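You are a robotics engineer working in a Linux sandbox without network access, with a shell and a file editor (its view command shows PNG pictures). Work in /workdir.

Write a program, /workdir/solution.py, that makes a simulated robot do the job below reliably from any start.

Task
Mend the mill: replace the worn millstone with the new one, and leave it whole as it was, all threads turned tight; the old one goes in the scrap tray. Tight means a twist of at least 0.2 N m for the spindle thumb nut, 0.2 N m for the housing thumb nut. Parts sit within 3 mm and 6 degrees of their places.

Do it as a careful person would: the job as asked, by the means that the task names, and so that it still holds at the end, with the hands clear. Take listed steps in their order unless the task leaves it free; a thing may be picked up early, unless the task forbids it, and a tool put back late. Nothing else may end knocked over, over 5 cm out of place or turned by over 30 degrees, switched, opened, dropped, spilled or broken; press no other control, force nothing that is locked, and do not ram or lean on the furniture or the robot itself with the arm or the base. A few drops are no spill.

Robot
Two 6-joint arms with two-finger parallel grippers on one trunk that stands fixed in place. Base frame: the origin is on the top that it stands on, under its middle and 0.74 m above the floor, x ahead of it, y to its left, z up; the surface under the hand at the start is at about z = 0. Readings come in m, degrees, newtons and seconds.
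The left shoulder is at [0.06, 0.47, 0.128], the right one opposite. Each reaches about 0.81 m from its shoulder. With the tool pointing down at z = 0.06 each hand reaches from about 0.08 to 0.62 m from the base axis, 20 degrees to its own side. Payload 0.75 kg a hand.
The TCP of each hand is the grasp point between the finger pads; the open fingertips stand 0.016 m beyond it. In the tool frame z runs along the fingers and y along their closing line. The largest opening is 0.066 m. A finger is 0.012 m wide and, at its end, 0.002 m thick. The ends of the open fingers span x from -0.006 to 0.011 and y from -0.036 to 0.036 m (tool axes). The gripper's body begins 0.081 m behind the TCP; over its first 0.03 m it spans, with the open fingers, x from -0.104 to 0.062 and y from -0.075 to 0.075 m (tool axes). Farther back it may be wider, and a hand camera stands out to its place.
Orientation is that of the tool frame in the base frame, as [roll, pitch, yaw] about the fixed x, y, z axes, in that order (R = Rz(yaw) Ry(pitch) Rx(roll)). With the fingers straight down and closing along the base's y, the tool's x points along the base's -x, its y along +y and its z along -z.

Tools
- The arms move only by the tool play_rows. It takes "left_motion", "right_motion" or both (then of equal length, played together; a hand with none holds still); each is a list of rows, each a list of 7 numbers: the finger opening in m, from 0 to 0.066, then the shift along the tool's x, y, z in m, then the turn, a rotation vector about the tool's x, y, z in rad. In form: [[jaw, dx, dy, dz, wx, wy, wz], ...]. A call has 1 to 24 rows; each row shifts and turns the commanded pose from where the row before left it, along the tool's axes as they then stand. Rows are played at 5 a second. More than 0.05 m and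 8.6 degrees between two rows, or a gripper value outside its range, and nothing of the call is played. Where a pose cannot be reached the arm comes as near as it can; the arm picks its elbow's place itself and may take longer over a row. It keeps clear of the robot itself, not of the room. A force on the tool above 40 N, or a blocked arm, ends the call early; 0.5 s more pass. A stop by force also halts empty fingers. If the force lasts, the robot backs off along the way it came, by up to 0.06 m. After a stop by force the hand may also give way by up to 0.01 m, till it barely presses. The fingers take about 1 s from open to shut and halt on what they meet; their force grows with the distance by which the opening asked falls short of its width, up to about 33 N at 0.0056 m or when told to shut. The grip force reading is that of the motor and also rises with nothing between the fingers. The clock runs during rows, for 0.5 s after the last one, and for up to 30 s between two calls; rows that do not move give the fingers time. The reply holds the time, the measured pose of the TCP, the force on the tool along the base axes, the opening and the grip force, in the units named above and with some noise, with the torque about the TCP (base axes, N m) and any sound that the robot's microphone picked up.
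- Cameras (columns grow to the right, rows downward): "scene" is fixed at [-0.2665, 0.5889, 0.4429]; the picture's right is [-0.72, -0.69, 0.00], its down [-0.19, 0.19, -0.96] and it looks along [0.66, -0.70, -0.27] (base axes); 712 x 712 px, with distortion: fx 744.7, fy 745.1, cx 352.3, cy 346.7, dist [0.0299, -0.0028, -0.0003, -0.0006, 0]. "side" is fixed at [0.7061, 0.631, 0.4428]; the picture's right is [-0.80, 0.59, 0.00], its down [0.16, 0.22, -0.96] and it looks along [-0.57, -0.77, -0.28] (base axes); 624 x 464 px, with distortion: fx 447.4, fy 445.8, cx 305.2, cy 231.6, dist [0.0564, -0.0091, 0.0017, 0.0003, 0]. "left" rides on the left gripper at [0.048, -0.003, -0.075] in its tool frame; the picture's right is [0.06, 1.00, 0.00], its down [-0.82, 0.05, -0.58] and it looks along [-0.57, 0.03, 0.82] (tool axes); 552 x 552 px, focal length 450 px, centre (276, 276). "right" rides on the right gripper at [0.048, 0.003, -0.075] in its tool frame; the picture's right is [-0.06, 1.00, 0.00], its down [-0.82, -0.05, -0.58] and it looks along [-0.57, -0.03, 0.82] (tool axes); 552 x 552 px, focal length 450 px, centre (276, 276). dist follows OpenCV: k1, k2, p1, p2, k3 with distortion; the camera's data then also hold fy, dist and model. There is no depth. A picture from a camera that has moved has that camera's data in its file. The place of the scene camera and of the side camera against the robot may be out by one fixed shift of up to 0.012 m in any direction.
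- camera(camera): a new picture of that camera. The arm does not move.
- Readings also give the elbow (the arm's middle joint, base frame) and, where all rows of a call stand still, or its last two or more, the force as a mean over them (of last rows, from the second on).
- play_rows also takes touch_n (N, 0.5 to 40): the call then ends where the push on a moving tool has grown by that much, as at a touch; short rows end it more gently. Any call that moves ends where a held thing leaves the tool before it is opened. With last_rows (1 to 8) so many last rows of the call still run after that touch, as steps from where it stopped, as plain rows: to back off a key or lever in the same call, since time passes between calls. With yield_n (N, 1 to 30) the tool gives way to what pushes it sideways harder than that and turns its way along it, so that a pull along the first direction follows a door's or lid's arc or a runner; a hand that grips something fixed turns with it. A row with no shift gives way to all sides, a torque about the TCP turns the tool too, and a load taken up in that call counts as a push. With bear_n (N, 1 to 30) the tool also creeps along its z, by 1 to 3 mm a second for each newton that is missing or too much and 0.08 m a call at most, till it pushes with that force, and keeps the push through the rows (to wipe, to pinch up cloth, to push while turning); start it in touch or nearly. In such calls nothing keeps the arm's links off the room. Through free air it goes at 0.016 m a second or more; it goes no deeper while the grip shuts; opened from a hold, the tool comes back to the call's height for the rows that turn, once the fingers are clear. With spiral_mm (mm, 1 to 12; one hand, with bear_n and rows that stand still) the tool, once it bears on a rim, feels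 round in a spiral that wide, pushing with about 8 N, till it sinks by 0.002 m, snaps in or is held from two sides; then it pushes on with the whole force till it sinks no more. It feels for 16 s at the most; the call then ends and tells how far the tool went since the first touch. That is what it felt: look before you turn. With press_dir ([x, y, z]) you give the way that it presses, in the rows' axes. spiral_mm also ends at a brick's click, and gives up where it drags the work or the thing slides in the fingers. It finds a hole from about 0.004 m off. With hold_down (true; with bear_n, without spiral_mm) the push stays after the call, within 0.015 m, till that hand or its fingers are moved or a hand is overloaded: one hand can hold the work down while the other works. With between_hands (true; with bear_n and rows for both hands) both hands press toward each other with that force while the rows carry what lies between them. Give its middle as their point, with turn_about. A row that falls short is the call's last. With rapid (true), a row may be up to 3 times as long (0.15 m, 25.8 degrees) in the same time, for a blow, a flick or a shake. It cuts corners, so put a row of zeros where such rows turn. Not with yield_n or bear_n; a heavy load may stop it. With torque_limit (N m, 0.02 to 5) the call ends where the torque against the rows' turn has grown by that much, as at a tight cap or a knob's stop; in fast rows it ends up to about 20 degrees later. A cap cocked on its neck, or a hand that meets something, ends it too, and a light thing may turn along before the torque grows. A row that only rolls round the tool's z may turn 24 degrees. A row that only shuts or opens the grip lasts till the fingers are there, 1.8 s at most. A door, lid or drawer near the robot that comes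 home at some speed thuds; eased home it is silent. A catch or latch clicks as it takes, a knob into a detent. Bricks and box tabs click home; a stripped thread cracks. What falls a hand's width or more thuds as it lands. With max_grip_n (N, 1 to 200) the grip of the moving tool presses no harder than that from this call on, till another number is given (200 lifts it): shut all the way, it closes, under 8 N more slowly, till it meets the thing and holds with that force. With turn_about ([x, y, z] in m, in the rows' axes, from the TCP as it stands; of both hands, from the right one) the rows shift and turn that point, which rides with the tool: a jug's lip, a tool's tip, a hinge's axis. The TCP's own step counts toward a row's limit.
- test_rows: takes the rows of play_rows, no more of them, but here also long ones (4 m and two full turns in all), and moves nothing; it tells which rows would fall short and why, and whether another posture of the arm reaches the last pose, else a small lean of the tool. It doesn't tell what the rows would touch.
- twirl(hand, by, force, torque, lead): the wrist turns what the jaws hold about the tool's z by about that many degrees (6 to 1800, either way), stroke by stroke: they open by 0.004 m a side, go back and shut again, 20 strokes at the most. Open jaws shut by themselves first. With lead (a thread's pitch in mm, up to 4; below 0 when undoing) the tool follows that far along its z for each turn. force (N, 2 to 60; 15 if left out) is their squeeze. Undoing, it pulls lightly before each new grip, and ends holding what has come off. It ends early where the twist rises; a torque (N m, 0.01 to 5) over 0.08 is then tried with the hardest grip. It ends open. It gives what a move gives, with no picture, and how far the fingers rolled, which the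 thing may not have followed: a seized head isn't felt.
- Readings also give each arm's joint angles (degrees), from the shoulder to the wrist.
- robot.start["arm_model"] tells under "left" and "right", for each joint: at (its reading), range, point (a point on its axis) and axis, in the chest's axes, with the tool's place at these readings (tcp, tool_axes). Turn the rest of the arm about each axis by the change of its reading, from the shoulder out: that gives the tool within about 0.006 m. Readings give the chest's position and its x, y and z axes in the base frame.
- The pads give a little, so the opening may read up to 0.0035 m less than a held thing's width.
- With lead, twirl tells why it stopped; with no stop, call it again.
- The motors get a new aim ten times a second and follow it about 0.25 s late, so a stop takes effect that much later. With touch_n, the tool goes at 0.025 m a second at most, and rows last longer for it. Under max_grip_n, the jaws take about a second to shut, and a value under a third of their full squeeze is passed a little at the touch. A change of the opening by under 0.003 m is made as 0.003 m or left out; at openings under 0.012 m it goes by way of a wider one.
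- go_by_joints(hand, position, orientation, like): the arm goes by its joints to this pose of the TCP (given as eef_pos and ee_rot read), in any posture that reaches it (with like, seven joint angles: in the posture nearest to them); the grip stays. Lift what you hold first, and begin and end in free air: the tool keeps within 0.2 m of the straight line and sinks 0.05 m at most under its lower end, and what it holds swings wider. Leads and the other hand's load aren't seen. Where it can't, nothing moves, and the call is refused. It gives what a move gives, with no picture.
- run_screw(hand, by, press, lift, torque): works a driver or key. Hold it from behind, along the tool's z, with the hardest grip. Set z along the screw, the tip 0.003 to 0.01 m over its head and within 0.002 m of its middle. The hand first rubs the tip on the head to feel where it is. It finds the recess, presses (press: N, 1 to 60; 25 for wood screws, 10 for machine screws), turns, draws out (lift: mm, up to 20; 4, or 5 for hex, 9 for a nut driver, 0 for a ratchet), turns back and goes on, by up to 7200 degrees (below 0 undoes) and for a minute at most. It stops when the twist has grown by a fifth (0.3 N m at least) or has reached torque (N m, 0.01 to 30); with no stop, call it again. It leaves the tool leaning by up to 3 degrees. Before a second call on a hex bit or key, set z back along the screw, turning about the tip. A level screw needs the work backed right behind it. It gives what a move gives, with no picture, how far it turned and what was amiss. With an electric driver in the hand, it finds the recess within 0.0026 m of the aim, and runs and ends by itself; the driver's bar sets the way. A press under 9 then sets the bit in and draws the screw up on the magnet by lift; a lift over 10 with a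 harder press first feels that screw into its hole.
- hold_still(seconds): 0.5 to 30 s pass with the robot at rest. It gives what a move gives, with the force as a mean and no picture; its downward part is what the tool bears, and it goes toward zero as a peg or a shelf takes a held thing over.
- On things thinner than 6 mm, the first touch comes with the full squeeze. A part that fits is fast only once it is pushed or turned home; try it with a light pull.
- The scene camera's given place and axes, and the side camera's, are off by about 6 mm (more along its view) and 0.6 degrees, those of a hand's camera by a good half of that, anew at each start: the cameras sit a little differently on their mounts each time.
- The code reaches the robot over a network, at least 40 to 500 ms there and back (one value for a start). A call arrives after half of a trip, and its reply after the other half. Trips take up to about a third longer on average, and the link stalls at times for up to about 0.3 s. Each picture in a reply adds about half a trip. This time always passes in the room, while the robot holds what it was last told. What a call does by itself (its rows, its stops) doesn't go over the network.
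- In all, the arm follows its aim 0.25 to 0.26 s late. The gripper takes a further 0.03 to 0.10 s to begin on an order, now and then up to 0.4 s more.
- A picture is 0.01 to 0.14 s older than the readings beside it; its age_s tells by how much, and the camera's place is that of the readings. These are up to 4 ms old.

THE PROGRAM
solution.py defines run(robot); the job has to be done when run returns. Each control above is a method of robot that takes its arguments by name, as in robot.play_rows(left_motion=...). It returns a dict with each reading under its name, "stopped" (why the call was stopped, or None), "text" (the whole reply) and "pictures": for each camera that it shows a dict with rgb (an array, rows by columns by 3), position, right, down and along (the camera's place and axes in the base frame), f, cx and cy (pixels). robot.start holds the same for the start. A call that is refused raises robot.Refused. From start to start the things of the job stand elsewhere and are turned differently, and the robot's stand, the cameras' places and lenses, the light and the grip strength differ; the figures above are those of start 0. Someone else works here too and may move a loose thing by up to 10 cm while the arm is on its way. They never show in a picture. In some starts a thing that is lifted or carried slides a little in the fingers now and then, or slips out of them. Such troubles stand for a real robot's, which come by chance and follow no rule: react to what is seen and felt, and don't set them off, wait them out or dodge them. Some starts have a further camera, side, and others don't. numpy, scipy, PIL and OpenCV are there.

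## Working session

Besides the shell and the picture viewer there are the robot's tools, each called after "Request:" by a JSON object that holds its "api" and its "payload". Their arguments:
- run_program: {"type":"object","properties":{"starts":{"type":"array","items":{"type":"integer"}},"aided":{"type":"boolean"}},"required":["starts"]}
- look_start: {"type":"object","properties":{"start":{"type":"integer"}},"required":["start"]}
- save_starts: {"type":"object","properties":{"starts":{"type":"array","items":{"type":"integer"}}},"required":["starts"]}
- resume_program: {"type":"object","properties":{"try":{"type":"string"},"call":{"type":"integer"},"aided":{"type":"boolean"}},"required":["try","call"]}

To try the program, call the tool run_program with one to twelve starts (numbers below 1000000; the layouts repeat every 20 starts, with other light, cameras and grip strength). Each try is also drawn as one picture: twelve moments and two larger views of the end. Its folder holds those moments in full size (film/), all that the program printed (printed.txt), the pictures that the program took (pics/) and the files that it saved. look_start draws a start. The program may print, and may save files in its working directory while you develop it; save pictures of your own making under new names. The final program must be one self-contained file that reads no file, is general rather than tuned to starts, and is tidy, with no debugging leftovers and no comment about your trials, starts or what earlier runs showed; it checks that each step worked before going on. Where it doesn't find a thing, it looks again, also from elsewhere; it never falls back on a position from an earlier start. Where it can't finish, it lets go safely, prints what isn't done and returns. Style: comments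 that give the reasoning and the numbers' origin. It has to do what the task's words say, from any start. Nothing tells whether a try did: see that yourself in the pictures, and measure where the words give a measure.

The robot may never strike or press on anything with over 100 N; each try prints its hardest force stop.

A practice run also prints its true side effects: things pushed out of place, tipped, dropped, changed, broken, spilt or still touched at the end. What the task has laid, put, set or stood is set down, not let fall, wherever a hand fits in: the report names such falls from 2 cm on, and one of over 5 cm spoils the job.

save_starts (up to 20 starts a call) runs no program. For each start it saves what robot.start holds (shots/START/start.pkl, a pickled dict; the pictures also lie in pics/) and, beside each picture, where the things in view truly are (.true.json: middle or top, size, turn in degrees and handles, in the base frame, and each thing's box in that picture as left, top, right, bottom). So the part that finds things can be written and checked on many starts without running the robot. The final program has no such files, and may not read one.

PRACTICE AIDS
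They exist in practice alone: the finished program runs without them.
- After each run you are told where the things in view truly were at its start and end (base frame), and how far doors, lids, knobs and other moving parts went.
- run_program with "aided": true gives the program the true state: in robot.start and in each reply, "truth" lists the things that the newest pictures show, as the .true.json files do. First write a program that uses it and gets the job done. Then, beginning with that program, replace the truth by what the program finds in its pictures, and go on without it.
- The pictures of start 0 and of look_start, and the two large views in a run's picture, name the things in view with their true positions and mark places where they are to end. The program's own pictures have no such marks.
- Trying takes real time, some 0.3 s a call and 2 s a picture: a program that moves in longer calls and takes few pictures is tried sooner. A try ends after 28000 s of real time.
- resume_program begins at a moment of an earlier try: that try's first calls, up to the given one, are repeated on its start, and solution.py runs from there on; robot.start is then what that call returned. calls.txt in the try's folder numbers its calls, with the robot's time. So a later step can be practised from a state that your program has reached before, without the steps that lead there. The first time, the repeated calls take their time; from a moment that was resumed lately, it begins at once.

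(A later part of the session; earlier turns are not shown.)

```bash
cd /workdir && sed -n 1,60p solution.py && grep -n "print(" solution.py && tail -70 solution.py
```

```text
"""Mends the mill: takes it apart, changes the millstone, and puts it together again.

The fixed cameras are too coarse for fits with a millimetre of play, and the arms' readings are
degrees out. So the program fits the outlines of the mill and its parts in the hand cameras'
pictures, learns each arm's errors from these fits, and moves in the mill's own frame. Each step
checks its result; after any trouble the bench is looked over and the step is done again.
"""
import itertools

import cv2
import numpy as np
from scipy.linalg import block_diag
from scipy.spatial import ConvexHull
from scipy.spatial.transform import Rotation

norm = np.linalg.norm


# ---------------------------------------------------------------- poses (4 x 4)

def turn(vector):
    return Rotation.from_rotvec(vector).as_matrix()


def frame(place=(0, 0, 0), axes=None):
    T = np.eye(4)
    T[:3, 3] = place
    if axes is not None:
        T[:3, :3] = axes
    return T


def inv(T):
    return frame(-T[:3, :3].T @ T[:3, 3], T[:3, :3].T)


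def apply(T, points):
    return np.asarray(points) @ T[:3, :3].T + T[:3, 3]


def twist(T):
    """A pose as six numbers, shift and rotation vector; nudge is the way back."""
    return np.r_[T[:3, 3], Rotation.from_matrix(T[:3, :3]).as_rotvec()]


def nudge(x):
    return frame(x[:3], turn(x[3:]))


def gap(T, U):
    """Shift and turn that lead from U to T, in the axes that both are given in."""
    return twist(frame(T[:3, 3] - U[:3, 3], T[:3, :3] @ U[:3, :3].T))


def moved(T, x):
    return frame(T[:3, 3] + x[:3], turn(x[3:]) @ T[:3, :3])


def raised(T, height):
    return frame((0, 0, height)) @ T
1629:                print(f'Trouble: {trouble}.')
1652:    print('Not done: ' + '; '.join(step[0] for step in steps) if steps else 'The mill is mended.')
                    self.park(self.take(other))
                elif not (thing.fallen and self.choose_grip(thing)):
                    return
        arm = self.take(thing, floor())
        self.travel(arm, raised(self.reachable(arm, floor()), 0.06) @ inv(thing.pose))
        pose, share = self.sight(self.look(arm), self.tray, self.tray.pose)
        if share < 0.3:
            self.tray.leave(None)
            raise Trouble('the scrap tray is not where it was')
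        if share > 0.7:     # the stone hides much of it, so only a good fit beats the earlier one
            self.tray.pose = pose
        self.set_down(arm, self.reachable(arm, floor()))

    def put_on(self, thing):
        if thing.seated:        # an earlier attempt left it amiss
            self.take_off(thing)
        arm = self.take(thing, thing.seat)
        self.insert(arm)
        if thing.rest:
            self.screw(thing)
            if not thing.tight:
                raise Trouble(f'the {thing.name} did not go down tight')
        else:
            self.withdraw(arm)
            if not self.sits(self.look(arm, thing), thing, thing.seat):
                raise Trouble(f'the {thing.name} does not sit right')

    def free_hands(self):
        """Frees the hands: the empty ones first, so that they cannot drag anything along."""
        for arm in sorted(self.arms, key=lambda arm: arm.held is not None):
            if arm.held:
                self.park(arm)
            elif self.clearance(apply(arm.pose, hand_points(arm.opening))) < 0.015:
                arm.grip(max(arm.jaw, min(OPEN, arm.opening + 0.012)))
                self.withdraw(arm)

    def attempt(self, step, *things):
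        """Does a step. After any trouble it takes stock anew, and goes on from where things stand."""
        for count in range(8):
            try:
                if count and things:
                    self.free_hands()
                    self.survey()
                step(*things)
                return True
            except (Trouble, self.robot.Refused) as trouble:
                print(f'Trouble: {trouble}.')
        return False

    def stand_back(self):
        self.free_hands()
        for arm in self.arms:
            self.retire(arm)

    def steps(self):
        covers = [self.funnel, *self.nuts, self.housing, self.spindle_nut]
        return ([('find the mill', self.survey)]
                + [(f'take off the {thing.name}', self.take_off, thing) for thing in covers]
                + [('put the worn stone in the scrap tray', self.scrap, self.worn)]
                + [(f'put on the {thing.name}', self.put_on, thing) for thing in [self.new] + covers[::-1]])


def run(robot):
    job = Job(robot)
    steps = job.steps()
    while steps and job.attempt(*steps[0][1:]):
        steps.pop(0)
    if not job.attempt(job.stand_back):
        steps.append(('take the hands clear',))
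    print('Not done: ' + '; '.join(step[0] for step in steps) if steps else 'The mill is mended.')
```

```bash
cd /workdir && ls runs | tail -5; for d in $(ls -d runs/*022*/*/ 2>/dev/null || ls -d runs/*022*); do echo "== $d"; cat $d/printed.txt; done
```

```text
022_start147
022_start148
022_start149
022_start150
022_start151
== runs/022_start140/film/
== runs/022_start140/pics/
== runs/022_start141/film/
== runs/022_start141/pics/
== runs/022_start142/film/
== runs/022_start142/pics/
== runs/022_start143/film/
== runs/022_start143/pics/
== runs/022_start144/film/
== runs/022_start144/pics/
== runs/022_start145/film/
== runs/022_start145/pics/
== runs/022_start146/film/
== runs/022_start146/pics/
== runs/022_start147/film/
== runs/022_start147/pics/
== runs/022_start148/film/
== runs/022_start148/pics/
== runs/022_start149/film/
== runs/022_start149/pics/
== runs/022_start150/film/
== runs/022_start150/pics/
== runs/022_start151/film/
== runs/022_start151/pics/cat: runs/022_start140/film//printed.txt: No such file or directory
cat: runs/022_start140/pics//printed.txt: No such file or directory
cat: runs/022_start141/film//printed.txt: No such file or directory
cat: runs/022_start141/pics//printed.txt: No such file or directory
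cat: runs/022_start142/film//printed.txt: No such file or directory
cat: runs/022_start142/pics//printed.txt: No such file or directory
cat: runs/022_start143/film//printed.txt: No such file or directory
cat: runs/022_start143/pics//printed.txt: No such file or directory
cat: runs/022_start144/film//printed.txt: No such file or directory
cat: runs/022_start144/pics//printed.txt: No such file or directory
cat: runs/022_start145/film//printed.txt: No such file or directory
cat: runs/022_start145/pics//printed.txt: No such file or directory
cat: runs/022_start146/film//printed.txt: No such file or directory
cat: runs/022_start146/pics//printed.txt: No such file or directory
cat: runs/022_start147/film//printed.txt: No such file or directory
cat: runs/022_start147/pics//printed.txt: No such file or directory
cat: runs/022_start148/film//printed.txt: No such file or directory
cat: runs/022_start148/pics//printed.txt: No such file or directory
cat: runs/022_start149/film//printed.txt: No such file or directory
cat: runs/022_start149/pics//printed.txt: No such file or directory
cat: runs/022_start150/film//printed.txt: No such file or directory
cat: runs/022_start150/pics//printed.txt: No such file or directory
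cat: runs/022_start151/film//printed.txt: No such file or directory
cat: runs/022_start151/pics//printed.txt: No such file or directory
```

```bash
cd /workdir && for d in runs/022_start*; do echo "== $d"; cat $d/printed.txt; done
```

```text
== runs/022_start140
Trouble: the worn stone slipped out of the fingers.
The mill is mended.
== runs/022_start141
The mill is mended.
== runs/022_start142
Trouble: the spindle nut is not where it was.
The mill is mended.
== runs/022_start143
The mill is mended.
== runs/022_start144
The mill is mended.
== runs/022_start145
Trouble: the spindle nut slipped out of the fingers.
Trouble: the spindle nut is not where it was.
The mill is mended.
== runs/022_start146
The mill is mended.
== runs/022_start147
The mill is mended.
== runs/022_start148
The mill is mended.
== runs/022_start149
Trouble: the left housing nut did not go down tight.
Trouble: the left housing nut did not go down tight.
Trouble: the funnel found no way in.
The mill is mended.
== runs/022_start150
The mill is mended.
== runs/022_start151
Trouble: the funnel is not where it was.
The mill is mended.
```

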